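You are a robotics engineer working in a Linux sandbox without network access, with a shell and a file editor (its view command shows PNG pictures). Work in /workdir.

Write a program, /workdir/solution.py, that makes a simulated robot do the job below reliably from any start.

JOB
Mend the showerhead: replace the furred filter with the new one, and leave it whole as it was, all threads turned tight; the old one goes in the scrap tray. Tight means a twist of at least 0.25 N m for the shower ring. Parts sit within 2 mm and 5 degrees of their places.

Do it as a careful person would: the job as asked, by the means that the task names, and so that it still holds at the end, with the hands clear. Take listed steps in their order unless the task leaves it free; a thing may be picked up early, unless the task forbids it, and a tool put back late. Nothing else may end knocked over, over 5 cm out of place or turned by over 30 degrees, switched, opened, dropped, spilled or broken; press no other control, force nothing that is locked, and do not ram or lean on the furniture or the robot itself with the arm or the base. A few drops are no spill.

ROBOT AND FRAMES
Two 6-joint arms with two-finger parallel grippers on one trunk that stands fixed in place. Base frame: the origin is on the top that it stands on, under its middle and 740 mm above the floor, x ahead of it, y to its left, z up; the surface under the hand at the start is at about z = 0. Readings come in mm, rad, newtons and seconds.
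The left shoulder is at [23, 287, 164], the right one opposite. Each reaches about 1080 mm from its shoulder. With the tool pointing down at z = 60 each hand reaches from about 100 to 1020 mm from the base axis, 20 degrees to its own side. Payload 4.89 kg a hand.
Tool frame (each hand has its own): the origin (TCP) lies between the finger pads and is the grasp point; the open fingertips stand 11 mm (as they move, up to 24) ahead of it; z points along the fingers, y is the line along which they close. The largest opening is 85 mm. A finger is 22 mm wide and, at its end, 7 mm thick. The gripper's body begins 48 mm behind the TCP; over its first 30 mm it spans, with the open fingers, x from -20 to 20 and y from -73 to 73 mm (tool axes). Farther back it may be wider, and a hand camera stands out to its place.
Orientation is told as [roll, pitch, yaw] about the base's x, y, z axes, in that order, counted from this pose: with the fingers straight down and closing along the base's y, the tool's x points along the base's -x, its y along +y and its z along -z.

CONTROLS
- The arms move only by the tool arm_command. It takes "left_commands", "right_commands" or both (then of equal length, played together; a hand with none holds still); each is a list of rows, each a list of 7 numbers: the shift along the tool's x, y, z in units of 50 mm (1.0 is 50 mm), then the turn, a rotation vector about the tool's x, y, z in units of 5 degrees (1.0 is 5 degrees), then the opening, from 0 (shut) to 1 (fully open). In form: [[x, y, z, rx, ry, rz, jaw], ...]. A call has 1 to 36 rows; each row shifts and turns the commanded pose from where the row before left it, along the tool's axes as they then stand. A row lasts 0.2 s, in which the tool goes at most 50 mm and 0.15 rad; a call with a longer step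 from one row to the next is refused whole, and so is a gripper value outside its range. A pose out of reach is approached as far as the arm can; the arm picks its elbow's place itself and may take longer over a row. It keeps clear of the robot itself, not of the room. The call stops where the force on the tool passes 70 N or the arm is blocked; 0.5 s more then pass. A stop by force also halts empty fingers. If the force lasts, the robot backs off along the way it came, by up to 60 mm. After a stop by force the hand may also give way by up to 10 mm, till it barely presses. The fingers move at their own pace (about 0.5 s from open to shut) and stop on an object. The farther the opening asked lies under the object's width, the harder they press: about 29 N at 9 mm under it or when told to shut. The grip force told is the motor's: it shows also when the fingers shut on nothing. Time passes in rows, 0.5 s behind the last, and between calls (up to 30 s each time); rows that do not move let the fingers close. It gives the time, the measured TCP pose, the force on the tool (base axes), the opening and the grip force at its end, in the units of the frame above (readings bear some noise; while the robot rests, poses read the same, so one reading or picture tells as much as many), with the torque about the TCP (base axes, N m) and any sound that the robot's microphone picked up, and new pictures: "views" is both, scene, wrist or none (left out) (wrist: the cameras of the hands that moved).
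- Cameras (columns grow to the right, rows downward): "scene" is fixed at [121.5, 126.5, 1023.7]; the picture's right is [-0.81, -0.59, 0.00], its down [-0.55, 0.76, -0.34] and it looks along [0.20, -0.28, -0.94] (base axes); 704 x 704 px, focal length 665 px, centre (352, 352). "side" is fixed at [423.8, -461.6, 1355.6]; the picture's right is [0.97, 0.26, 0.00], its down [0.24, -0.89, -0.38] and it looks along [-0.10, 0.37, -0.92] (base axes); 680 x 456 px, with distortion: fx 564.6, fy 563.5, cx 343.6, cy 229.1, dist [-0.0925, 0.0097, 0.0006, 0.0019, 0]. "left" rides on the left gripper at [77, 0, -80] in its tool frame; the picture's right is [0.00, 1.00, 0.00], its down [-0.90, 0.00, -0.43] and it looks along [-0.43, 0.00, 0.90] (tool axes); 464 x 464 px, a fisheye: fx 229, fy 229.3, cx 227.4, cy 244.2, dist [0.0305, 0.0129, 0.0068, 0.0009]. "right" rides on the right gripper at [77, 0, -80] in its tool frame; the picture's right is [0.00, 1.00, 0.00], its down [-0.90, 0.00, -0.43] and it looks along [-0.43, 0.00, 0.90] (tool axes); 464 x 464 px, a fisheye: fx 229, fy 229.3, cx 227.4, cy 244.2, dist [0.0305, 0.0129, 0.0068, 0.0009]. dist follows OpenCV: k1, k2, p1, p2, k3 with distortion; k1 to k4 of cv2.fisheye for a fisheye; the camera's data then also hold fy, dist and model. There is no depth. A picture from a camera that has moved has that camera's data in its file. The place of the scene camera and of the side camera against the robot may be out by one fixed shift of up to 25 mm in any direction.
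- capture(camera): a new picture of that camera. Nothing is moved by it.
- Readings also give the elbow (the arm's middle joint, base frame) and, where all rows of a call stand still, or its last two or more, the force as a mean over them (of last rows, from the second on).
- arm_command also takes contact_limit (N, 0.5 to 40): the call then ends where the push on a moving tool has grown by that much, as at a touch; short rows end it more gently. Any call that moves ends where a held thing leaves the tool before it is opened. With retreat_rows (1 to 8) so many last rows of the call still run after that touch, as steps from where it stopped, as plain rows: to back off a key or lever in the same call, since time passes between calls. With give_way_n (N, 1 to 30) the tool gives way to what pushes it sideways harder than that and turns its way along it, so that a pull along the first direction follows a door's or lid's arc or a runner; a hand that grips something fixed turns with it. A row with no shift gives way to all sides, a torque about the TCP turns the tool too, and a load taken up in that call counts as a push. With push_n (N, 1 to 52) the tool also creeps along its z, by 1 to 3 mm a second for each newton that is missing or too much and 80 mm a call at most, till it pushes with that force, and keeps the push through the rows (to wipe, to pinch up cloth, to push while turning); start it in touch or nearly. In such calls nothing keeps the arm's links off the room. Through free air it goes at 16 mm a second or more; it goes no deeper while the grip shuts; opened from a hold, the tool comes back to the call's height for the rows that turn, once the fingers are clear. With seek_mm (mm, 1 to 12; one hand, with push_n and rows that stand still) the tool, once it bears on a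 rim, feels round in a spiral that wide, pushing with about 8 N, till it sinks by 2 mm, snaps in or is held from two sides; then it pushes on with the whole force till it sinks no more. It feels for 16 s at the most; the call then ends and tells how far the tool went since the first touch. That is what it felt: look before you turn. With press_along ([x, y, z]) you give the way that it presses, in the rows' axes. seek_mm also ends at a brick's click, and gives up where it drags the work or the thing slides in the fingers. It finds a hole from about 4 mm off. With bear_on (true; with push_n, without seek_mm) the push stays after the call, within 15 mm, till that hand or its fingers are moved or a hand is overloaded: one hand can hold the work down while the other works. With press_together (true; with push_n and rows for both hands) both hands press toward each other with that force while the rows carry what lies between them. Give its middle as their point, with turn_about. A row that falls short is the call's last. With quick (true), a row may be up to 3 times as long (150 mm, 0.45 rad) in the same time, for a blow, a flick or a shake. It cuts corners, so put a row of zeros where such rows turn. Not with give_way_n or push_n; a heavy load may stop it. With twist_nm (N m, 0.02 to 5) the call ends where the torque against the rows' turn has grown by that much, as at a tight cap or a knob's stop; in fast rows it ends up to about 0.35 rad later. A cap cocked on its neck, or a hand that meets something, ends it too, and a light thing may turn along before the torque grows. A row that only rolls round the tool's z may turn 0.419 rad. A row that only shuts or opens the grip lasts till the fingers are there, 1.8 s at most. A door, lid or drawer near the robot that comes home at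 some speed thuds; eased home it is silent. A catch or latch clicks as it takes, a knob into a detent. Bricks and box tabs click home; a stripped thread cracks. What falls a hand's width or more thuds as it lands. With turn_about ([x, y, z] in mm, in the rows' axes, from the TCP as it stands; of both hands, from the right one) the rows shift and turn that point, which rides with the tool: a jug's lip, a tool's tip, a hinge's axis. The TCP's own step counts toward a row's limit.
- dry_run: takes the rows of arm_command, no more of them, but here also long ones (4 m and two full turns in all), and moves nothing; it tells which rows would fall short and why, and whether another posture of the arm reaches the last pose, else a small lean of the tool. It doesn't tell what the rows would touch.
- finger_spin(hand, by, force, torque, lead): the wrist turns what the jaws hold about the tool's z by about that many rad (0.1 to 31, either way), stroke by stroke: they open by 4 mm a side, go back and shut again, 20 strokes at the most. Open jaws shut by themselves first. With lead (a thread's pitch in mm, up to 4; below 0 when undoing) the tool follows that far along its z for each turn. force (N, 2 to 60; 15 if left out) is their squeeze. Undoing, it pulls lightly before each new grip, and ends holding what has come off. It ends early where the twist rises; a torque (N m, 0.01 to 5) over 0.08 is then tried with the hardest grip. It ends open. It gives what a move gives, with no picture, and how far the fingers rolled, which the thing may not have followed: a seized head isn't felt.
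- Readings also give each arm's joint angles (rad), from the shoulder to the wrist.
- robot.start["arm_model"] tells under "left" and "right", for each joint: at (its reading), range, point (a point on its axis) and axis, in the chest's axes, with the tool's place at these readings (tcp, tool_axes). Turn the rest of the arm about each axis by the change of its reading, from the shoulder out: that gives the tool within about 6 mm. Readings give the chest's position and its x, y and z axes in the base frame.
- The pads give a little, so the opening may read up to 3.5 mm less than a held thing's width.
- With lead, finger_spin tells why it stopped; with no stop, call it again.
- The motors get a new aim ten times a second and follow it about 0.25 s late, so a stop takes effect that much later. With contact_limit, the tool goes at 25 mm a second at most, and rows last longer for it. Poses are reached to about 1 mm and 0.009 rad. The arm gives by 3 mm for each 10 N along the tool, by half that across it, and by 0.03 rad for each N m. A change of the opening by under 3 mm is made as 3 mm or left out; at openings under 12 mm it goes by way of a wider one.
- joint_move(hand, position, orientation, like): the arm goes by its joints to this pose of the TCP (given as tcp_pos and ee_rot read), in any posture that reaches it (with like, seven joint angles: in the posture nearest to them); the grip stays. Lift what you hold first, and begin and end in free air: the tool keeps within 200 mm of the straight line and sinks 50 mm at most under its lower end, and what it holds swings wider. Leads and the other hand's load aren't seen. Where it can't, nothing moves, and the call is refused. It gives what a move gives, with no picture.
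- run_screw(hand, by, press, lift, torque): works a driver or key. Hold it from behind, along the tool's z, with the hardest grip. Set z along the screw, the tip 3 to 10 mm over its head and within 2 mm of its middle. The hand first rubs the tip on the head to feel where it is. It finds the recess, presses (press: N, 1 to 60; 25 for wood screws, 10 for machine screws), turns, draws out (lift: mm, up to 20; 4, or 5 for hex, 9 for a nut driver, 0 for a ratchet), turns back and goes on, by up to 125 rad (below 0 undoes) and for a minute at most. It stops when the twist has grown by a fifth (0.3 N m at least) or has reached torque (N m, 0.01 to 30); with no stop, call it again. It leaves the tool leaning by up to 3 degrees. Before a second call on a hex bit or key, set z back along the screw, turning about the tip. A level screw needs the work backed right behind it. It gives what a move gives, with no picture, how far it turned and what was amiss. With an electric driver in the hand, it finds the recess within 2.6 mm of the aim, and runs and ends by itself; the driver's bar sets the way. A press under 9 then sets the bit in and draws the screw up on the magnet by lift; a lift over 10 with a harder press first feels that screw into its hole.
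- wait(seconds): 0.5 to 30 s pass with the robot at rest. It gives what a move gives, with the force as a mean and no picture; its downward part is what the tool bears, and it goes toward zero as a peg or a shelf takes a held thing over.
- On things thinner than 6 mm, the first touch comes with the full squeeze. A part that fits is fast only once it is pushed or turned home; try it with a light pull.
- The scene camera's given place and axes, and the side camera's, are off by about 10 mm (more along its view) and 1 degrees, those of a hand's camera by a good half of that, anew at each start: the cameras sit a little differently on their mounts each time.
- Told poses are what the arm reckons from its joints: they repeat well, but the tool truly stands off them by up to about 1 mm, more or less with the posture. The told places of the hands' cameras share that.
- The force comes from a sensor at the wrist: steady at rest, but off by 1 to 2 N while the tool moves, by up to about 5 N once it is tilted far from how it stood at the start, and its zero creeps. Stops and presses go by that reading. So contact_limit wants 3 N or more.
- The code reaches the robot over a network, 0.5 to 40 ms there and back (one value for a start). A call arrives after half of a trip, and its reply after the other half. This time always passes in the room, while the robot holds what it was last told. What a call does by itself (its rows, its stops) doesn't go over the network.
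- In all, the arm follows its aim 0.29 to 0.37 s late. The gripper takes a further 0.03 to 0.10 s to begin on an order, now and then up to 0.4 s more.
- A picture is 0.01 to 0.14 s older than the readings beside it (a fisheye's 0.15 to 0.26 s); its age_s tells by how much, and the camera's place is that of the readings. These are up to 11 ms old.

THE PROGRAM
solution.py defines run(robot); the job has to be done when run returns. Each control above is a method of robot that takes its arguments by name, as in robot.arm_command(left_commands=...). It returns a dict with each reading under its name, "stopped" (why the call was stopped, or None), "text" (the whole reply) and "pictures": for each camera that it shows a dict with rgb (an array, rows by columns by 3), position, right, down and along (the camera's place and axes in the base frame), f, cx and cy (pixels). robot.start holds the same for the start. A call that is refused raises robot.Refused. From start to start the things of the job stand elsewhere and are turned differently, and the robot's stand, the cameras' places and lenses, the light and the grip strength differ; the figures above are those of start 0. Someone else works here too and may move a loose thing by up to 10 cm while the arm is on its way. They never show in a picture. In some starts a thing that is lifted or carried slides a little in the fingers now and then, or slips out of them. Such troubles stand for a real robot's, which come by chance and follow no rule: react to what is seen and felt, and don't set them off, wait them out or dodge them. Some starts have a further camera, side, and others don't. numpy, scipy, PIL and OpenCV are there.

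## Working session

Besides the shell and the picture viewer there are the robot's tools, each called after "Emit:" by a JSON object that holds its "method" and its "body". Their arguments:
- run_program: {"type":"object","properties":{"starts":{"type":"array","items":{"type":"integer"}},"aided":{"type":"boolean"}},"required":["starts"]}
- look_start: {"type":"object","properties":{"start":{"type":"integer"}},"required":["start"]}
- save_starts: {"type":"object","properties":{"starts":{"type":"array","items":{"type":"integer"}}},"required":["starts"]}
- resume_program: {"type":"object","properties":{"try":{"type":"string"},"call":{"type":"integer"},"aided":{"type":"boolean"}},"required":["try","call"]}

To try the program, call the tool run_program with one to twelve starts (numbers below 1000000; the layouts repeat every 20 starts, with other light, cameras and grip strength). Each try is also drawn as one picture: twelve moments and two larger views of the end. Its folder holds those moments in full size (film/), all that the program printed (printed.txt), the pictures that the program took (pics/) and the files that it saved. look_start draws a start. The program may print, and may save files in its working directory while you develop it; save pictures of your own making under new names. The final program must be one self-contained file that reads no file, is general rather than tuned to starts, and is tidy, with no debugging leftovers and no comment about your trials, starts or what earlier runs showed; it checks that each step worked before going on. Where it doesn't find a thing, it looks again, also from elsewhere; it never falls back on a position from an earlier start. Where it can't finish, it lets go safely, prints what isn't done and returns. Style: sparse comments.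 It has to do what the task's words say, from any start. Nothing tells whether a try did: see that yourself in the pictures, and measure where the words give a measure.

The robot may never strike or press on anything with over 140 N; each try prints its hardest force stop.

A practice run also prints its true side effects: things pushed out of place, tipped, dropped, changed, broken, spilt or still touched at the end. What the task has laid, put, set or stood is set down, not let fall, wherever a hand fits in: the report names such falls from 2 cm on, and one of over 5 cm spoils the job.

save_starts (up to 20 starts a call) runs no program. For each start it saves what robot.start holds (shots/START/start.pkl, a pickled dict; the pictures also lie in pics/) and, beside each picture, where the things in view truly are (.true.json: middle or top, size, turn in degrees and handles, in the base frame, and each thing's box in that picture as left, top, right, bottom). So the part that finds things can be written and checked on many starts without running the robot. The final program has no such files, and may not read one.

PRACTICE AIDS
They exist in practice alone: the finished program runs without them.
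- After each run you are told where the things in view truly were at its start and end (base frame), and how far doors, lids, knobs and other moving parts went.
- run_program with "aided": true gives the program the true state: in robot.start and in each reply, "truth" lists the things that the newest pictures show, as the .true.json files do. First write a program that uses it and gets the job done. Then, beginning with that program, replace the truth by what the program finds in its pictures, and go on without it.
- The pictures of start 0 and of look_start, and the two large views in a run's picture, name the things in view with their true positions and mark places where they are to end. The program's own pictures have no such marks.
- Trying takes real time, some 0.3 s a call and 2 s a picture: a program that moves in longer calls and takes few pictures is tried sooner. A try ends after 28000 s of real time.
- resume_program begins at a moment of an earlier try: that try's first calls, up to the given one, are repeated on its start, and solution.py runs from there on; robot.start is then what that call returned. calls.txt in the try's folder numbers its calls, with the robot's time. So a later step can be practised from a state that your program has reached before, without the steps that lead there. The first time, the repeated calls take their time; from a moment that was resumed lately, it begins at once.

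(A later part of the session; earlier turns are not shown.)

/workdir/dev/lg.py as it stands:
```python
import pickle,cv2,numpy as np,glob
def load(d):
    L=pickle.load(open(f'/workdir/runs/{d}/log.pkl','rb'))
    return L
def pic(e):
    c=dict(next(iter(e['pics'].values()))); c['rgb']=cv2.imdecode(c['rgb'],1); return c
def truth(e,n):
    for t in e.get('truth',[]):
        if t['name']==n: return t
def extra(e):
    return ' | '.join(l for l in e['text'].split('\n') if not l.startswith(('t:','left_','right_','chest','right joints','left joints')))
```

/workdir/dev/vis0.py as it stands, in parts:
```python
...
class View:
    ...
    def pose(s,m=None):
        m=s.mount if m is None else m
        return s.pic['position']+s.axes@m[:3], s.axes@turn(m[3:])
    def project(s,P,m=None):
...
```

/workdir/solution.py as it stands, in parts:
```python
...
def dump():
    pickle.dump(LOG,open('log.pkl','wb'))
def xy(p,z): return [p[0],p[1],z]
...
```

View /tmp/a.png

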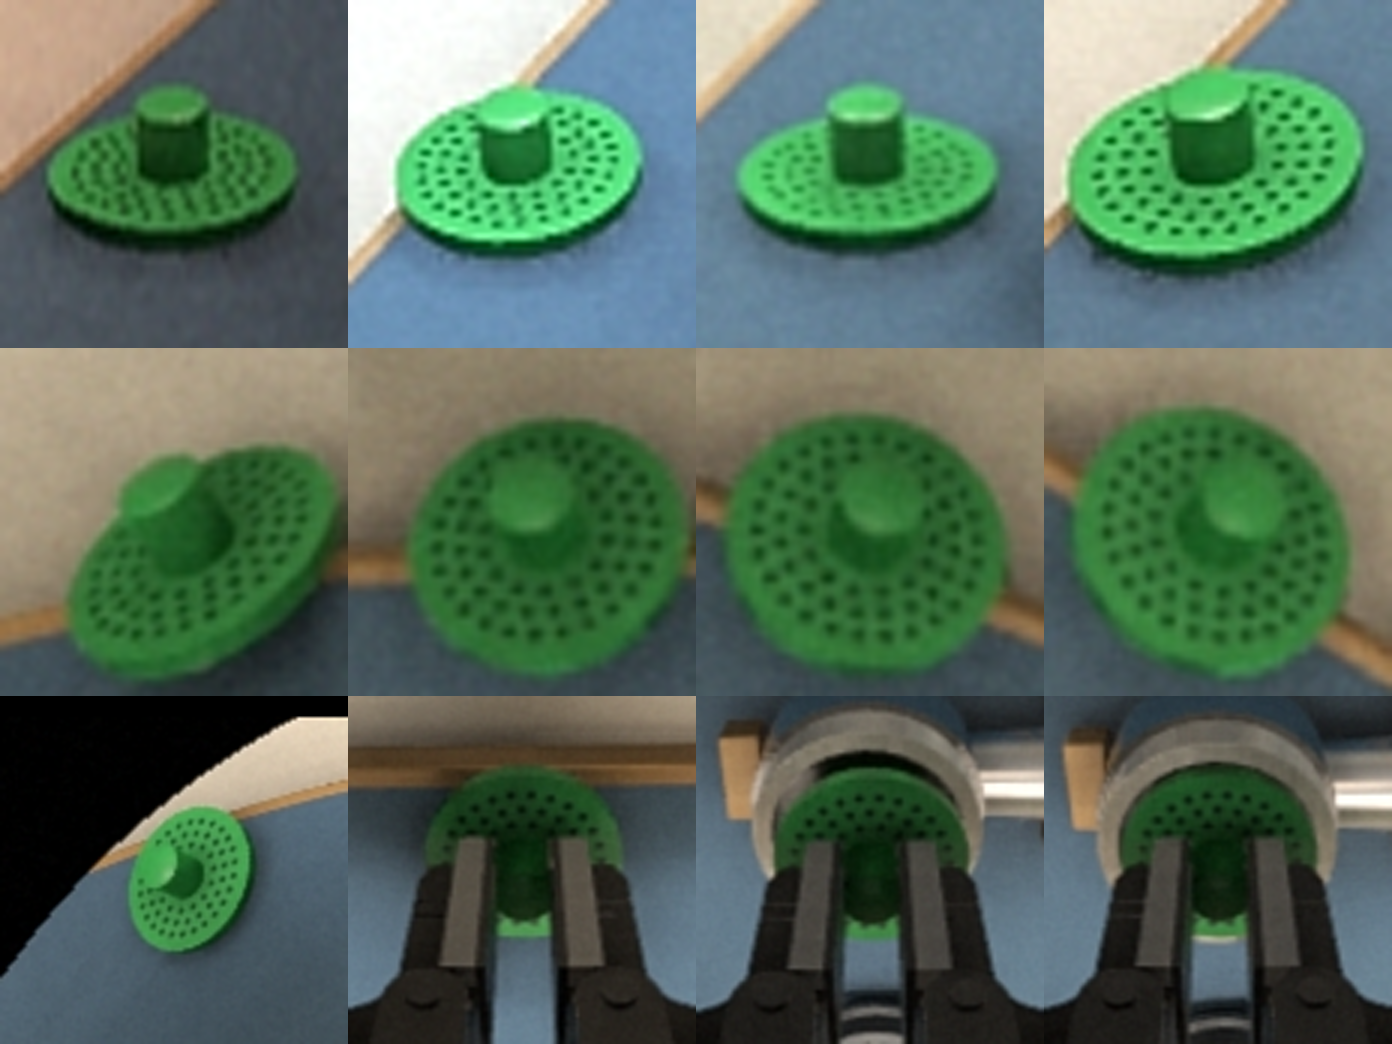

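```bash
cd /workdir/dev
cat > p_vision.py <<'EOF'
"""Replace the showerhead's filter with the left arm, guided by its wrist camera and by touch."""
from dataclasses import dataclass

import cv2
import numpy as np
from scipy.optimize import least_squares
from scipy.spatial.transform import Rotation


@dataclass(frozen=True)
class Shape:
    """A round thing in mm: circular edges (radius, height) and solids (r0, r1, z0, z1)."""
    edges: tuple
    solids: tuple


# Loose parts count from their foot, the head from the rim of its bore.
RING = Shape(((29.1, 15), (20.9, 15)), ((20.9, 29.1, 12, 15), (25.7, 29.1, 0, 12)))
PLATE = Shape(((20.5, 17), (24.5, 9), (24.5, 6)), ((0, 20.5, 0, 17), (0, 24.5, 6, 9)))
FILTER = Shape(((20.5, 6), (6, 18)), ((0, 20.5, 0, 6), (0, 6, 6, 18)))
WHOLE_HEAD = Shape(((29.1, 6), (20.5, 11)), ((0, 29.1, -9, 6), (0, 20.5, 6, 11)))
OPEN_HEAD = Shape(((25.2, 0), (20.8, 0)), ((20.8, 25.2, -18, 0),))
RIM_OVER_BOARD = 40.0
UP = np.array([0.0, 0.0, 1.0])


def turned(vector):
    return Rotation.from_rotvec(vector).as_matrix()


def upright(x, y, z):
    """A pose is x, y, z and the tilts about x and y."""
    return np.array([x, y, z, 0.0, 0.0])


def placed(points, pose):
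    return points @ turned([pose[3], pose[4], 0.0]).T + pose[:3]


def circle(count):
    a = np.arange(count) * 2 * np.pi / count
    return np.column_stack([np.cos(a), np.sin(a), 0 * a])


def fingertip(opening):
    """How far the fingertips stand ahead of the TCP."""
    return 11 + 54.9 * (np.sqrt(1 - (opening / 114.3 - 0.092) ** 2) - 0.759)


class View:
    """A wrist picture. mount is the correction of the camera's told place and axes."""

    def __init__(self, picture, tcp, tool, opening, mount):
        self.picture, self.tcp, self.tool, self.opening, self.mount = picture, tcp, tool, opening, mount
        self.axes = np.column_stack([picture["right"], picture["down"], picture["along"]])
        self.image = cv2.GaussianBlur(np.sqrt(picture["rgb"].astype(np.float32) + 4), (0, 0), 0.7)

    @property
    def eye(self):
        return self.picture["position"] + self.axes @ self.mount[:3]

    def project(self, points):
        c = self.picture
        q = (points - self.eye) @ (self.axes @ turned(self.mount[3:]))
        r = np.hypot(q[..., 0], q[..., 1]) + 1e-9
        t = np.arctan2(r, q[..., 2])
        d = t * np.polyval([*c["dist"][::-1], 1.0], t * t) / r
        return np.stack([c["cx"] + c["f"] * d * q[..., 0], c["cy"] + c["fy"] * d * q[..., 1]], -1)

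    def sample(self, pixels):
        grid = pixels.reshape(-1, pixels.shape[-2], 2).astype(np.float32)
        found = cv2.remap(self.image, grid[..., 0], grid[..., 1], cv2.INTER_CUBIC, borderMode=cv2.BORDER_REPLICATE)
        return found.reshape(*pixels.shape[:-1], 3)

    def shows(self, points):
        """Which points lie in the picture and not behind the gripper."""
        pixels = self.project(points)
        size = np.array(self.image.shape[1::-1])
        seen = ((pixels > 4) & (pixels < size - 5)).all(-1)
        seen &= np.linalg.norm(pixels - [self.picture["cx"], self.picture["cy"]], axis=-1) < 0.55 * size[0]
        eye = (self.eye - self.tcp) @ self.tool
        ray = (points - self.tcp) @ self.tool - eye
        tip = fingertip(self.opening)
        for x in (12.5, 6, 0, -6, -12.5):
            t = (x - eye[0]) / np.minimum(ray[..., 0], -1e-6)
            out, z = abs(eye[1] + t * ray[..., 1]) - self.opening / 2, eye[2] + t * ray[..., 2]
            finger = (z < tip + 1.5) & (out > -1.2) & (out < 10 + 0.7 * (tip - z))
            seen &= ~((t < 1) & (finger | (z < -25)))
        return seen

    def colours(self, points):
        """Log of red, green and blue at these points."""
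        return 2 * np.log(np.maximum(self.sample(self.project(points)), 1.0))


def outline(view, shape, pose, count=72):
    """Points of the shape's edges that the view shows, with their edge's number, pixels and normals."""
    outward = np.tile(circle(count), (len(shape.edges), 1))
    number = np.repeat(np.arange(len(shape.edges)), count)
    radius, height = np.array(shape.edges, float)[number].T
    points = outward * radius[:, None] + UP * height[:, None]
    sight = (view.eye - pose[:3]) @ turned([pose[3], pose[4], 0.0]) - points
    sight /= np.linalg.norm(sight, axis=1, keepdims=True)
    path = points[:, None] + sight[:, None] * np.arange(0.6, 60)[:, None]
    r, z = np.hypot(path[..., 0], path[..., 1]), path[..., 2]
    seen = view.shows(placed(points, pose))
    for r0, r1, z0, z1 in shape.solids:
        seen &= ~((r > r0 + 0.1) & (r < r1 - 0.1) & (z > z0 + 0.1) & (z < z1 - 0.1)).any(1)
    points, outward = points[seen], outward[seen]
    pixels = view.project(placed(points, pose))
    along = view.project(placed(points + 0.1 * np.cross(UP, outward), pose)) - pixels
    normals = along[:, ::-1] * [1, -1] / (np.linalg.norm(along, axis=1, keepdims=True) + 1e-9)
    return points, number[seen], pixels, normals


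class Trace:
    """The picture's edges that lie next to a shape's outline."""

    def __init__(self, view, shape, pose, reach):
        self.view = view
        self.points, self.number, pixels, self.normals = outline(view, shape, pose)
        self.found, self.weight = pixels, np.zeros(len(pixels))
        if not len(pixels):
            return
        steps = np.arange(-reach - 1, reach + 1.01, 0.25)
        profile = view.sample(pixels[:, None] + self.normals[:, None] * steps[:, None])
        slope = np.linalg.norm(profile[:, 4:] - profile[:, :-4], axis=2)
        before, at, after, steps = slope[:, :-2], slope[:, 1:-1], slope[:, 2:], steps[3:-3]
        score = np.where((at >= before) & (at > after), np.sqrt(at) * np.exp(-0.5 * (steps / reach) ** 2), 0)
        best = np.arange(len(pixels)), score.argmax(1)
        fine = (before - after)[best] / np.minimum((before - 2 * at + after)[best], -1e-6)
        self.found = pixels + self.normals * (steps[best[1]] + 0.125 * np.clip(fine, -1, 1))[:, None]
        self.weight = np.clip(at[best] / 0.5, 0, 1) * (score[best] > 0)

    def gaps(self, pose):
        return ((self.view.project(placed(self.points, pose)) - self.found) * self.normals).sum(1)


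def agreement(view, shape, pose):
    """The share of the outline that has a clear edge right on it."""
    trace = Trace(view, shape, pose, 3)
    if len(trace.points) < 25:
        return 0.0
    return float(np.mean(trace.weight * np.exp(-0.5 * (trace.gaps(pose) / 0.9) ** 2)))


def seek(views, shape, pose, reach, step=1.0, rises=(0.0,)):
    """The shift of the pose that puts its outline on the most contrast."""
    line = np.arange(-reach, reach + 0.01, step)
    shifts = np.stack(np.meshgrid(line, line, rises), -1).reshape(-1, 3)
    score = np.zeros(len(shifts))
    for view in views:
        points, _, _, normals = outline(view, shape, pose, 40)
        if len(points):
            pixels = view.project(placed(points, pose) + shifts[:, None])
            contrast = np.linalg.norm(view.sample(pixels + normals * step) - view.sample(pixels - normals * step), axis=2)
            score += np.sqrt(contrast).mean(1)
    return pose + [*shifts[score.argmax()], 0, 0]


def fit(views, shape, pose, free=(0, 1), reaches=(4, 3, 2)):
    """Refine the free entries of the pose. Returns it with its agreement in the worst view."""
    basis = np.diag([1, 1, 1, 0.03, 0.03])[list(free)]
    for reach in reaches:
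        traces = [Trace(view, shape, pose, reach) for view in views]

        def misfit(x):
            return np.concatenate([0.05 * x] + [t.weight * t.gaps(pose + x @ basis) for t in traces])

        pose = pose + least_squares(misfit, np.zeros(len(basis)), loss="cauchy", f_scale=0.5, max_nfev=12).x @ basis
    return pose, min(agreement(view, shape, pose) for view in views)


def calibrate(views, head):
    """Fit the camera's mount, in place, and the head's x and y to views of it from all round."""
    mount = views[0].mount
    poses = [fit([v], WHOLE_HEAD, seek([v], WHOLE_HEAD, head, 18, 1.5), (0, 1, 2))[0] for v in views]
    scale = np.array([1, 1, 1, 0.002, 0.002, 0.002])
    x = np.r_[mount / scale, head[:2]]
    for reach, loss in ((2, "linear"), (3, "cauchy"), (2, "cauchy")):
        traces = [Trace(v, WHOLE_HEAD, p, reach) for v, p in zip(views, poses)]

        def misfit(x):
            mount[:] = x[:6] * scale
            return np.concatenate([0.1 * x[:6]] + [t.weight * t.gaps(upright(*x[6:], head[2])) for t in traces])

        x = least_squares(misfit, x, loss=loss, f_scale=0.5).x
        mount[:] = x[:6] * scale
        poses = [upright(*x[6:], head[2])] * len(views)
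    return poses[0], min(agreement(view, WHOLE_HEAD, poses[0]) for view in views)


def greenness(colours):
    return colours[..., 1] - np.maximum(colours[..., 0], colours[..., 2])


def redness(colours):
    return colours[..., 0] - colours[..., 1]


def blueness(colours):
    return colours[..., 2] - colours[..., 0]


def face_colour(view, pose, radius, height, measure):
    points = placed(circle(48) * radius + UP * height, pose)
    points = points[view.shows(points)]
    return float(np.median(measure(view.colours(points)))) if len(points) > 5 else 0.0


def nozzles(view, pose):
    """How plainly the spray plate's outer circle of 18 nozzles shows."""
    points = placed(circle(144) * 16.8 + UP * 17.5, pose)
    seen = view.shows(points)
    if seen.sum() < 60:
        return 0.0
    light = view.colours(points[seen]).mean(1)
    light -= light.mean()
    wave = np.exp(2j * np.pi * 18 * np.flatnonzero(seen) / 144)
    return float(abs(np.mean(light * wave)) / (light.std() + 0.03))


class Plan:
    """A view laid flat on a level plane."""
    CELL = 1.5

    def __init__(self, view, height, reach=480):
        line = np.arange(-reach, reach, self.CELL)
        self.xy = np.stack(np.meshgrid(line + view.eye[0], line + view.eye[1], indexing="ij"), -1)
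        points = np.dstack([self.xy, np.full(self.xy.shape[:2], float(height))])
        self.seen = view.shows(points)
        self.colours = cv2.GaussianBlur(view.colours(points), (0, 0), 1.0)

    def blobs(self, mask, least):
        """The points of each patch of at least so many square mm, largest first."""
        mask = cv2.morphologyEx((mask & self.seen).astype(np.uint8), cv2.MORPH_OPEN, np.ones((3, 3), np.uint8))
        _, labels, stats, _ = cv2.connectedComponentsWithStats(mask)
        areas = stats[1:, cv2.CC_STAT_AREA] * self.CELL ** 2
        return [self.xy[labels == k + 1] for k in np.argsort(-areas) if areas[k] >= least]

    def band_mean(self, image, inner, outer):
        line = np.arange(-30, 31) * self.CELL
        r = np.hypot(*np.meshgrid(line, line))
        kernel = ((r >= inner) & (r <= outer)).astype(np.float32)
        return cv2.filter2D(image.astype(np.float32), -1, kernel / kernel.sum())

    def peaks(self, score, least, most=4):
        places = []
        while len(places) < most and score.max() > least:
            places.append(self.xy[np.unravel_index(score.argmax(), score.shape)])
            score = np.where(np.linalg.norm(self.xy - places[-1], axis=-1) < 35, -1, score)
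        return places


class Board:
    """The blue work board: a rectangle, and the blueness that tells it from what lies on it."""

    def __init__(self, points, blue):
        centre, size, angle = cv2.minAreaRect(points.astype(np.float32))
        self.centre, self.size, self.blue = np.array(centre), np.array(size), blue
        self.axes = turned([0, 0, np.radians(angle)])[:2, :2]

    def margin(self, xy):
        """How far inside the board's edge."""
        return (self.size / 2 - abs((xy - self.centre) @ self.axes)).min(-1)


def find_board(view, height):
    plan = Plan(view, height)
    blue = blueness(plan.colours)
    usable = plan.seen & (redness(plan.colours) < 0.7)
    levels = np.clip(blue[usable] * 100 + 128, 0, 255).astype(np.uint8)
    split = (cv2.threshold(levels, 0, 255, cv2.THRESH_OTSU)[0] - 128) / 100
    patches = plan.blobs(blue > split, 80000)
    return Board(patches[0], float(np.median(blue[usable & (blue > split)]))) if patches else None


def find_discs(view, board, height, radius, hole=0.0):
    """Places on the board where something round lies that is neither blue, green nor red."""
    plan = Plan(view, height)
    thing = np.clip((board.blue - blueness(plan.colours) - 0.1) / 0.2, 0, 1) * plan.seen
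    thing *= (greenness(plan.colours) < 0.3) & (redness(plan.colours) < 0.75)
    score = plan.band_mean(thing, hole + 1, radius - 1) - plan.band_mean(thing, radius + 6, radius + 12)
    if hole:
        score -= plan.band_mean(thing, 0, hole - 8)
    return plan.peaks(np.where(board.margin(plan.xy) > 0, score, -1), 0.3)


def find_green(view, board, height):
    plan = Plan(view, height)
    patches = plan.blobs(greenness(plan.colours) > 0.33, 300)
    places = [p.mean(0) for p in patches if len(p) * plan.CELL ** 2 < 3500]
    return sorted((p for p in places if board.margin(p) > -130), key=lambda p: -board.margin(p))


def find_tray(view, board, height):
    plan = Plan(view, height)
    for patch in plan.blobs(redness(plan.colours) > 0.75, 3000):
        centre, size, _ = cv2.minAreaRect(patch.astype(np.float32))
        if 70 < min(size) and max(size) < 140 and board.margin(np.array(centre)) > -130:
            return np.array(centre)
    return None
EOF
cat > tv.py <<'EOF'
from lg import *
from p_vision import *
from PIL import Image
def mk(e,m): return View(pic(e),e['p'],e['R'],e['w'],m)
def crop(v,c,items,half=60,sc=4):
    u=v.project(np.array(c,float)); x0,y0=np.round(u-half).astype(int)
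    im=cv2.copyMakeBorder(v.picture['rgb'],200,200,200,200,0)[y0+200:y0+200+2*half,x0+200:x0+200+2*half]
    im=cv2.resize(im,None,fx=sc,fy=sc,interpolation=cv2.INTER_CUBIC).copy()
    for pts,col in items:
        for p in pts: cv2.circle(im,tuple(np.round(((p-[x0,y0]+0.5)*sc-0.5)*16).astype(int).tolist()),12,col,-1,cv2.LINE_AA,4)
    return im
def drawn(v,shape,pose,half=58,sc=3,txt=''):
    im=crop(v,pose[:3]+[0,0,shape.edges[0][1]],[(outline(v,shape,pose)[2],(255,0,0))],half,sc); cv2.putText(im,txt,(3,14),0,0.45,(255,255,0),1); return im
def sheet(ims,cols,out='/tmp/a.png'):
    ims=ims+[ims[0]*0]*(-len(ims)%cols); Image.fromarray(np.vstack([np.hstack(ims[i:i+cols]) for i in range(0,len(ims),cols)])).save(out)
np.set_printoptions(precision=2,suppress=True,linewidth=200)
EOF
cat > t5.py <<'EOF'
from tv import *
import time
cal={}
for s in [0,2,3,4,5,6,7,8,9,10,11,12]:
    L=load(f'006_start{s}'); m=np.zeros(6); t0=time.time()
    e=L[1]; v=mk(e,m); b=find_board(v,12); c=np.array(truth(L[2],'shower ring')['centre'][:2])
    H=find_discs(v,b,58,29); G=find_green(v,b,18); Tr=find_tray(v,b,28)
    V=[mk(e,m) for e in L if e['tag']=='cal']
    h,q=calibrate(V,upright(*H[0],52)); cal[s]=m.copy()
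    dev=np.array([np.linalg.norm(fit([v],WHOLE_HEAD,h)[0]-h) for v in V])
    print(s,b.size.round(),round(b.blue,2),'H',len(H),H[0]-c,'G',len(G),G[0]-truth(L[0],'filter')['centre'][:2],'T',Tr-c-[80,270],'| cal',h[:2]-c,round(q,2),dev,round(time.time()-t0,1))
pickle.dump(cal,open('cal.pkl','wb'))
EOF
python3 t5.py
```

```text
0 [306. 685.] 0.42 H 4 [-2.7 -1.1] G 1 [-3.02  1.19] T [-4.7  -0.35] | cal [0.17 0.09] 0.72 [0.74 0.36 0.16 0.41 0.28 0.08 0.21 0.11] 0.9
2 [692. 310.] 0.38 H 4 [ 2.8 -6.3] G 1 [-0.03 -1.59] T [ 5.3 -1.8] | cal [0.28 0.39] 0.78 [0.08 0.15 0.24 0.02 0.18 0.16 0.45 0.42] 0.8
3 [303. 675.] 0.3 H 4 [ 2.2 -4.4] G 1 [ 3.58 -0.08] T [-2.05 -8.15] | cal [0.34 0.11] 0.82 [0.21 0.05 0.31 0.08 0.23 0.06 0.21 0.1 ] 0.8
4 [314. 690.] 0.41 H 4 [-3.6 -7.1] G 1 [-5.04 -1.02] T [-4.85 -0.35] | cal [ 0.01 -0.35] 0.75 [0.35 0.04 0.04 0.06 0.15 0.02 0.65 0.38] 0.8
5 [680. 310.] 0.36 H 4 [ 2.  -1.8] G 1 [1.17 2.21] T [ 0.   -4.05] | cal [-0.13  0.27] 0.78 [0.75 0.28 0.08 0.12 0.2  0.15 0.15 0.05] 0.8
6 [688. 306.] 0.34 H 4 [-1.2 -0.7] G 1 [-3.04  1.26] T [-2.45  0.05] | cal [-0.08 -0.43] 0.81 [0.35 0.1  0.21 0.02 0.13 0.04 0.32 0.14] 0.7
7 [315. 703.] 0.21 H 4 [-3.7  2.7] G 1 [-6.62  4.18] T [-4.95 11.7 ] | cal [-0.04 -0.4 ] 0.79 [0.33 0.07 0.07 0.14 0.02 0.1  0.37 0.13] 0.7
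8 [307. 683.] 0.49 H 4 [ 9. -6.] G 1 [ 9.59 -6.25] T [ 5.5  -8.25] | cal [-0.67 -0.05] 0.77 [0.24 0.14 0.17 0.02 0.17 0.18 0.56 0.29] 0.7
9 [670. 300.] 0.44 H 4 [-7.7  5.2] G 1 [-5.06 11.51] T [-8.2  2.2] | cal [ 0.26 -0.1 ] 0.79 [0.33 0.08 0.02 0.1  0.05 0.16 0.27 0.02] 0.8
10 [305. 674.] 0.35 H 4 [ 8.2 -8. ] G 1 [ 9.06 -5.84] T [  2.45 -15.5 ] | cal [ 0.19 -0.04] 0.79 [0.16 0.08 0.11 0.13 0.15 0.04 0.49 0.07] 0.9
11 [685. 322.] 0.34 H 4 [ 6.  -0.7] G 1 [6.51 5.26] T [5.5  1.55] | cal [-0.18 -0.45] 0.8 [0.34 0.21 0.06 0.24 0.09 0.09 0.41 0.17] 0.9
12 [670. 320.] 0.28 H 4 [ 6.3 -6.3] G 1 [12.2  -0.03] T [  2.8  -11.55] | cal [0.62 0.1 ] 0.82 [0.39 0.1  0.12 0.02 0.19 0.16 0.29 0.06] 0.9
```

```bash
cd /workdir && ls -la . dev runs | head -100
```

```text
.:
total 40
drwxr-xr-x  7 agent agent 4096 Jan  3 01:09 .
drwxr-xr-x 22 root  root  4096 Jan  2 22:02 ..
drwxr-xr-x  2 agent agent 4096 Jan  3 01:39 dev
drwxr-xr-x  2 agent agent 4096 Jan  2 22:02 pics
drwxr-xr-x 18 agent agent 4096 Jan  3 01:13 runs
drwxr-xr-x 22 agent agent 4096 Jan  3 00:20 shots
-rw-r--r--  1 agent agent 6755 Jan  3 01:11 solution.py
drwxr-xr-x  3 agent agent 4096 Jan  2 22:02 start0

dev:
total 92
drwxr-xr-x 2 agent agent  4096 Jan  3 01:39 .
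drwxr-xr-x 7 agent agent  4096 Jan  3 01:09 ..
-rw-r--r-- 1 agent agent  2872 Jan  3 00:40 base.py
-rw-r--r-- 1 agent agent  3217 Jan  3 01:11 base2.py
-rw-r--r-- 1 agent agent  1082 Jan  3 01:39 cal.pkl
-rw-r--r-- 1 agent agent  3538 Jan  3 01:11 d1.py
-rw-r--r-- 1 agent agent   835 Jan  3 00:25 e1.py
-rw-r--r-- 1 agent agent   353 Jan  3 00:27 e2.py
-rw-r--r-- 1 agent agent  1161 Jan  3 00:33 e3.py
-rw-r--r-- 1 agent agent  2574 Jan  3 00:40 e4.py
-rw-r--r-- 1 agent agent   454 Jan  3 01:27 lg.py
-rw-r--r-- 1 agent agent   860 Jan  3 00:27 mont.py
-rw-r--r-- 1 agent agent 13285 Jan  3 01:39 p_vision.py
-rw-r--r-- 1 agent agent  2243 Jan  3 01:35 t1.py
-rw-r--r-- 1 agent agent  1406 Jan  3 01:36 t2.py
-rw-r--r-- 1 agent agent  1841 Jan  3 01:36 t3.py
-rw-r--r-- 1 agent agent   717 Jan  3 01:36 t4.py
-rw-r--r-- 1 agent agent   701 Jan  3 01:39 t5.py
-rw-r--r-- 1 agent agent  1008 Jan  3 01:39 tv.py
-rw-r--r-- 1 agent agent  3207 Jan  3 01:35 vis0.py

runs:
total 72
drwxr-xr-x 18 agent agent 4096 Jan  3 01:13 .
drwxr-xr-x  7 agent agent 4096 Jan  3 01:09 ..
drwxr-xr-x  4 agent agent 4096 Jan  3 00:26 002_start1
drwxr-xr-x  4 agent agent 4096 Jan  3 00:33 003_start1
drwxr-xr-x  4 agent agent 4096 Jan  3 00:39 004_start1
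drwxr-xr-x  4 agent agent 4096 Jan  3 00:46 005_start1
drwxr-xr-x  4 agent agent 4096 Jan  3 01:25 006_start0
drwxr-xr-x  4 agent agent 4096 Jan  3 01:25 006_start10
drwxr-xr-x  4 agent agent 4096 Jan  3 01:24 006_start11
drwxr-xr-x  4 agent agent 4096 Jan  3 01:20 006_start12
drwxr-xr-x  4 agent agent 4096 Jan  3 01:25 006_start2
drwxr-xr-x  4 agent agent 4096 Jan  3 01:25 006_start3
drwxr-xr-x  4 agent agent 4096 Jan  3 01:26 006_start4
drwxr-xr-x  4 agent agent 4096 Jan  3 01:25 006_start5
drwxr-xr-x  4 agent agent 4096 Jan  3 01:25 006_start6
drwxr-xr-x  4 agent agent 4096 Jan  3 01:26 006_start7
drwxr-xr-x  4 agent agent 4096 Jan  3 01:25 006_start8
drwxr-xr-x  4 agent agent 4096 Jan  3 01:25 006_start9
```

```bash
cd /workdir && cat dev/p_vision.py
```

```text
"""Replace the showerhead's filter with the left arm, guided by its wrist camera and by touch."""
from dataclasses import dataclass

import cv2
import numpy as np
from scipy.optimize import least_squares
from scipy.spatial.transform import Rotation


@dataclass(frozen=True)
class Shape:
    """A round thing in mm: circular edges (radius, height) and solids (r0, r1, z0, z1)."""
    edges: tuple
    solids: tuple


# Loose parts count from their foot, the head from the rim of its bore.
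RING = Shape(((29.1, 15), (20.9, 15)), ((20.9, 29.1, 12, 15), (25.7, 29.1, 0, 12)))
PLATE = Shape(((20.5, 17), (24.5, 9), (24.5, 6)), ((0, 20.5, 0, 17), (0, 24.5, 6, 9)))
FILTER = Shape(((20.5, 6), (6, 18)), ((0, 20.5, 0, 6), (0, 6, 6, 18)))
WHOLE_HEAD = Shape(((29.1, 6), (20.5, 11)), ((0, 29.1, -9, 6), (0, 20.5, 6, 11)))
OPEN_HEAD = Shape(((25.2, 0), (20.8, 0)), ((20.8, 25.2, -18, 0),))
RIM_OVER_BOARD = 40.0
UP = np.array([0.0, 0.0, 1.0])


def turned(vector):
    return Rotation.from_rotvec(vector).as_matrix()


def upright(x, y, z):
    """A pose is x, y, z and the tilts about x and y."""
    return np.array([x, y, z, 0.0, 0.0])


def placed(points, pose):
    return points @ turned([pose[3], pose[4], 0.0]).T + pose[:3]


def circle(count):
    a = np.arange(count) * 2 * np.pi / count
    return np.column_stack([np.cos(a), np.sin(a), 0 * a])


def fingertip(opening):
    """How far the fingertips stand ahead of the TCP."""
    return 11 + 54.9 * (np.sqrt(1 - (opening / 114.3 - 0.092) ** 2) - 0.759)


class View:
    """A wrist picture. mount is the correction of the camera's told place and axes."""

    def __init__(self, picture, tcp, tool, opening, mount):
        self.picture, self.tcp, self.tool, self.opening, self.mount = picture, tcp, tool, opening, mount
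        self.axes = np.column_stack([picture["right"], picture["down"], picture["along"]])
        self.image = cv2.GaussianBlur(np.sqrt(picture["rgb"].astype(np.float32) + 4), (0, 0), 0.7)

    @property
    def eye(self):
        return self.picture["position"] + self.axes @ self.mount[:3]

    def project(self, points):
        c = self.picture
        q = (points - self.eye) @ (self.axes @ turned(self.mount[3:]))
        r = np.hypot(q[..., 0], q[..., 1]) + 1e-9
        t = np.arctan2(r, q[..., 2])
        d = t * np.polyval([*c["dist"][::-1], 1.0], t * t) / r
        return np.stack([c["cx"] + c["f"] * d * q[..., 0], c["cy"] + c["fy"] * d * q[..., 1]], -1)

    def sample(self, pixels):
        grid = pixels.reshape(-1, pixels.shape[-2], 2).astype(np.float32)
        found = cv2.remap(self.image, grid[..., 0], grid[..., 1], cv2.INTER_CUBIC, borderMode=cv2.BORDER_REPLICATE)
        return found.reshape(*pixels.shape[:-1], 3)

    def shows(self, points):
        """Which points lie in the picture and not behind the gripper."""
        pixels = self.project(points)
        size = np.array(self.image.shape[1::-1])
        seen = ((pixels > 4) & (pixels < size - 5)).all(-1)
        seen &= np.linalg.norm(pixels - [self.picture["cx"], self.picture["cy"]], axis=-1) < 0.55 * size[0]
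        eye = (self.eye - self.tcp) @ self.tool
        ray = (points - self.tcp) @ self.tool - eye
        tip = fingertip(self.opening)
        for x in (12.5, 6, 0, -6, -12.5):
            t = (x - eye[0]) / np.minimum(ray[..., 0], -1e-6)
            out, z = abs(eye[1] + t * ray[..., 1]) - self.opening / 2, eye[2] + t * ray[..., 2]
            finger = (z < tip + 1.5) & (out > -1.2) & (out < 10 + 0.7 * (tip - z))
            seen &= ~((t < 1) & (finger | (z < -25)))
        return seen

    def colours(self, points):
        """Log of red, green and blue at these points."""
        return 2 * np.log(np.maximum(self.sample(self.project(points)), 1.0))


def outline(view, shape, pose, count=72):
    """Points of the shape's edges that the view shows, with their edge's number, pixels and normals."""
    outward = np.tile(circle(count), (len(shape.edges), 1))
    number = np.repeat(np.arange(len(shape.edges)), count)
    radius, height = np.array(shape.edges, float)[number].T
    points = outward * radius[:, None] + UP * height[:, None]
    sight = (view.eye - pose[:3]) @ turned([pose[3], pose[4], 0.0]) - points
    sight /= np.linalg.norm(sight, axis=1, keepdims=True)
    path = points[:, None] + sight[:, None] * np.arange(0.6, 60)[:, None]
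    r, z = np.hypot(path[..., 0], path[..., 1]), path[..., 2]
    seen = view.shows(placed(points, pose))
    for r0, r1, z0, z1 in shape.solids:
        seen &= ~((r > r0 + 0.1) & (r < r1 - 0.1) & (z > z0 + 0.1) & (z < z1 - 0.1)).any(1)
    points, outward = points[seen], outward[seen]
    pixels = view.project(placed(points, pose))
    along = view.project(placed(points + 0.1 * np.cross(UP, outward), pose)) - pixels
    normals = along[:, ::-1] * [1, -1] / (np.linalg.norm(along, axis=1, keepdims=True) + 1e-9)
    return points, number[seen], pixels, normals


class Trace:
    """The picture's edges that lie next to a shape's outline."""

    def __init__(self, view, shape, pose, reach):
        self.view = view
        self.points, self.number, pixels, self.normals = outline(view, shape, pose)
        self.found, self.weight = pixels, np.zeros(len(pixels))
        if not len(pixels):
            return
        steps = np.arange(-reach - 1, reach + 1.01, 0.25)
        profile = view.sample(pixels[:, None] + self.normals[:, None] * steps[:, None])
        slope = np.linalg.norm(profile[:, 4:] - profile[:, :-4], axis=2)
        before, at, after, steps = slope[:, :-2], slope[:, 1:-1], slope[:, 2:], steps[3:-3]
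        score = np.where((at >= before) & (at > after), np.sqrt(at) * np.exp(-0.5 * (steps / reach) ** 2), 0)
        best = np.arange(len(pixels)), score.argmax(1)
        fine = (before - after)[best] / np.minimum((before - 2 * at + after)[best], -1e-6)
        self.found = pixels + self.normals * (steps[best[1]] + 0.125 * np.clip(fine, -1, 1))[:, None]
        self.weight = np.clip(at[best] / 0.5, 0, 1) * (score[best] > 0)

    def gaps(self, pose):
        return ((self.view.project(placed(self.points, pose)) - self.found) * self.normals).sum(1)


def agreement(view, shape, pose):
    """The share of the outline that has a clear edge right on it."""
    trace = Trace(view, shape, pose, 3)
    if len(trace.points) < 25:
        return 0.0
    return float(np.mean(trace.weight * np.exp(-0.5 * (trace.gaps(pose) / 0.9) ** 2)))


def seek(views, shape, pose, reach, step=1.0, rises=(0.0,)):
    """The shift of the pose that puts its outline on the most contrast."""
    line = np.arange(-reach, reach + 0.01, step)
    shifts = np.stack(np.meshgrid(line, line, rises), -1).reshape(-1, 3)
    score = np.zeros(len(shifts))
    for view in views:
        points, _, _, normals = outline(view, shape, pose, 40)
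        if len(points):
            pixels = view.project(placed(points, pose) + shifts[:, None])
            contrast = np.linalg.norm(view.sample(pixels + normals * step) - view.sample(pixels - normals * step), axis=2)
            score += np.sqrt(contrast).mean(1)
    return pose + [*shifts[score.argmax()], 0, 0]


def fit(views, shape, pose, free=(0, 1), reaches=(4, 3, 2)):
    """Refine the free entries of the pose. Returns it with its agreement in the worst view."""
    basis = np.diag([1, 1, 1, 0.03, 0.03])[list(free)]
    for reach in reaches:
        traces = [Trace(view, shape, pose, reach) for view in views]

        def misfit(x):
            return np.concatenate([0.05 * x] + [t.weight * t.gaps(pose + x @ basis) for t in traces])

        pose = pose + least_squares(misfit, np.zeros(len(basis)), loss="cauchy", f_scale=0.5, max_nfev=12).x @ basis
    return pose, min(agreement(view, shape, pose) for view in views)


def calibrate(views, head):
    """Fit the camera's mount, in place, and the head's x and y to views of it from all round."""
    mount = views[0].mount
    poses = [fit([v], WHOLE_HEAD, seek([v], WHOLE_HEAD, head, 18, 1.5), (0, 1, 2))[0] for v in views]
    scale = np.array([1, 1, 1, 0.002, 0.002, 0.002])
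    x = np.r_[mount / scale, head[:2]]
    for reach, loss in ((2, "linear"), (3, "cauchy"), (2, "cauchy")):
        traces = [Trace(v, WHOLE_HEAD, p, reach) for v, p in zip(views, poses)]

        def misfit(x):
            mount[:] = x[:6] * scale
            return np.concatenate([0.1 * x[:6]] + [t.weight * t.gaps(upright(*x[6:], head[2])) for t in traces])

        x = least_squares(misfit, x, loss=loss, f_scale=0.5).x
        mount[:] = x[:6] * scale
        poses = [upright(*x[6:], head[2])] * len(views)
    return poses[0], min(agreement(view, WHOLE_HEAD, poses[0]) for view in views)


def greenness(colours):
    return colours[..., 1] - np.maximum(colours[..., 0], colours[..., 2])


def redness(colours):
    return colours[..., 0] - colours[..., 1]


def blueness(colours):
    return colours[..., 2] - colours[..., 0]


def face_colour(view, pose, radius, height, measure):
    points = placed(circle(48) * radius + UP * height, pose)
    points = points[view.shows(points)]
    return float(np.median(measure(view.colours(points)))) if len(points) > 5 else 0.0


def nozzles(view, pose):
    """How plainly the spray plate's outer circle of 18 nozzles shows."""
    points = placed(circle(144) * 16.8 + UP * 17.5, pose)
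    seen = view.shows(points)
    if seen.sum() < 60:
        return 0.0
    light = view.colours(points[seen]).mean(1)
    light -= light.mean()
    wave = np.exp(2j * np.pi * 18 * np.flatnonzero(seen) / 144)
    return float(abs(np.mean(light * wave)) / (light.std() + 0.03))


class Plan:
    """A view laid flat on a level plane."""
    CELL = 1.5

    def __init__(self, view, height, reach=480):
        line = np.arange(-reach, reach, self.CELL)
        self.xy = np.stack(np.meshgrid(line + view.eye[0], line + view.eye[1], indexing="ij"), -1)
        points = np.dstack([self.xy, np.full(self.xy.shape[:2], float(height))])
        self.seen = view.shows(points)
        self.colours = cv2.GaussianBlur(view.colours(points), (0, 0), 1.0)

    def blobs(self, mask, least):
        """The points of each patch of at least so many square mm, largest first."""
        mask = cv2.morphologyEx((mask & self.seen).astype(np.uint8), cv2.MORPH_OPEN, np.ones((3, 3), np.uint8))
        _, labels, stats, _ = cv2.connectedComponentsWithStats(mask)
        areas = stats[1:, cv2.CC_STAT_AREA] * self.CELL ** 2
        return [self.xy[labels == k + 1] for k in np.argsort(-areas) if areas[k] >= least]

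    def band_mean(self, image, inner, outer):
        line = np.arange(-30, 31) * self.CELL
        r = np.hypot(*np.meshgrid(line, line))
        kernel = ((r >= inner) & (r <= outer)).astype(np.float32)
        return cv2.filter2D(image.astype(np.float32), -1, kernel / kernel.sum())

    def peaks(self, score, least, most=4):
        places = []
        while len(places) < most and score.max() > least:
            places.append(self.xy[np.unravel_index(score.argmax(), score.shape)])
            score = np.where(np.linalg.norm(self.xy - places[-1], axis=-1) < 35, -1, score)
        return places


class Board:
    """The blue work board: a rectangle, and the blueness that tells it from what lies on it."""

    def __init__(self, points, blue):
        centre, size, angle = cv2.minAreaRect(points.astype(np.float32))
        self.centre, self.size, self.blue = np.array(centre), np.array(size), blue
        self.axes = turned([0, 0, np.radians(angle)])[:2, :2]

    def margin(self, xy):
        """How far inside the board's edge."""
        return (self.size / 2 - abs((xy - self.centre) @ self.axes)).min(-1)


def find_board(view, height):
    plan = Plan(view, height)
    blue = blueness(plan.colours)
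    usable = plan.seen & (redness(plan.colours) < 0.7)
    levels = np.clip(blue[usable] * 100 + 128, 0, 255).astype(np.uint8)
    split = (cv2.threshold(levels, 0, 255, cv2.THRESH_OTSU)[0] - 128) / 100
    patches = plan.blobs(blue > split, 80000)
    return Board(patches[0], float(np.median(blue[usable & (blue > split)]))) if patches else None


def find_discs(view, board, height, radius, hole=0.0):
    """Places on the board where something round lies that is neither blue, green nor red."""
    plan = Plan(view, height)
    thing = np.clip((board.blue - blueness(plan.colours) - 0.1) / 0.2, 0, 1) * plan.seen
    thing *= (greenness(plan.colours) < 0.3) & (redness(plan.colours) < 0.75)
    score = plan.band_mean(thing, hole + 1, radius - 1) - plan.band_mean(thing, radius + 6, radius + 12)
    if hole:
        score -= plan.band_mean(thing, 0, hole - 8)
    return plan.peaks(np.where(board.margin(plan.xy) > 0, score, -1), 0.3)


def find_green(view, board, height):
    plan = Plan(view, height)
    patches = plan.blobs(greenness(plan.colours) > 0.33, 300)
    places = [p.mean(0) for p in patches if len(p) * plan.CELL ** 2 < 3500]
    return sorted((p for p in places if board.margin(p) > -130), key=lambda p: -board.margin(p))


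def find_tray(view, board, height):
    plan = Plan(view, height)
    for patch in plan.blobs(redness(plan.colours) > 0.75, 3000):
        centre, size, _ = cv2.minAreaRect(patch.astype(np.float32))
        if 70 < min(size) and max(size) < 140 and board.margin(np.array(centre)) > -130:
            return np.array(centre)
    return None
```

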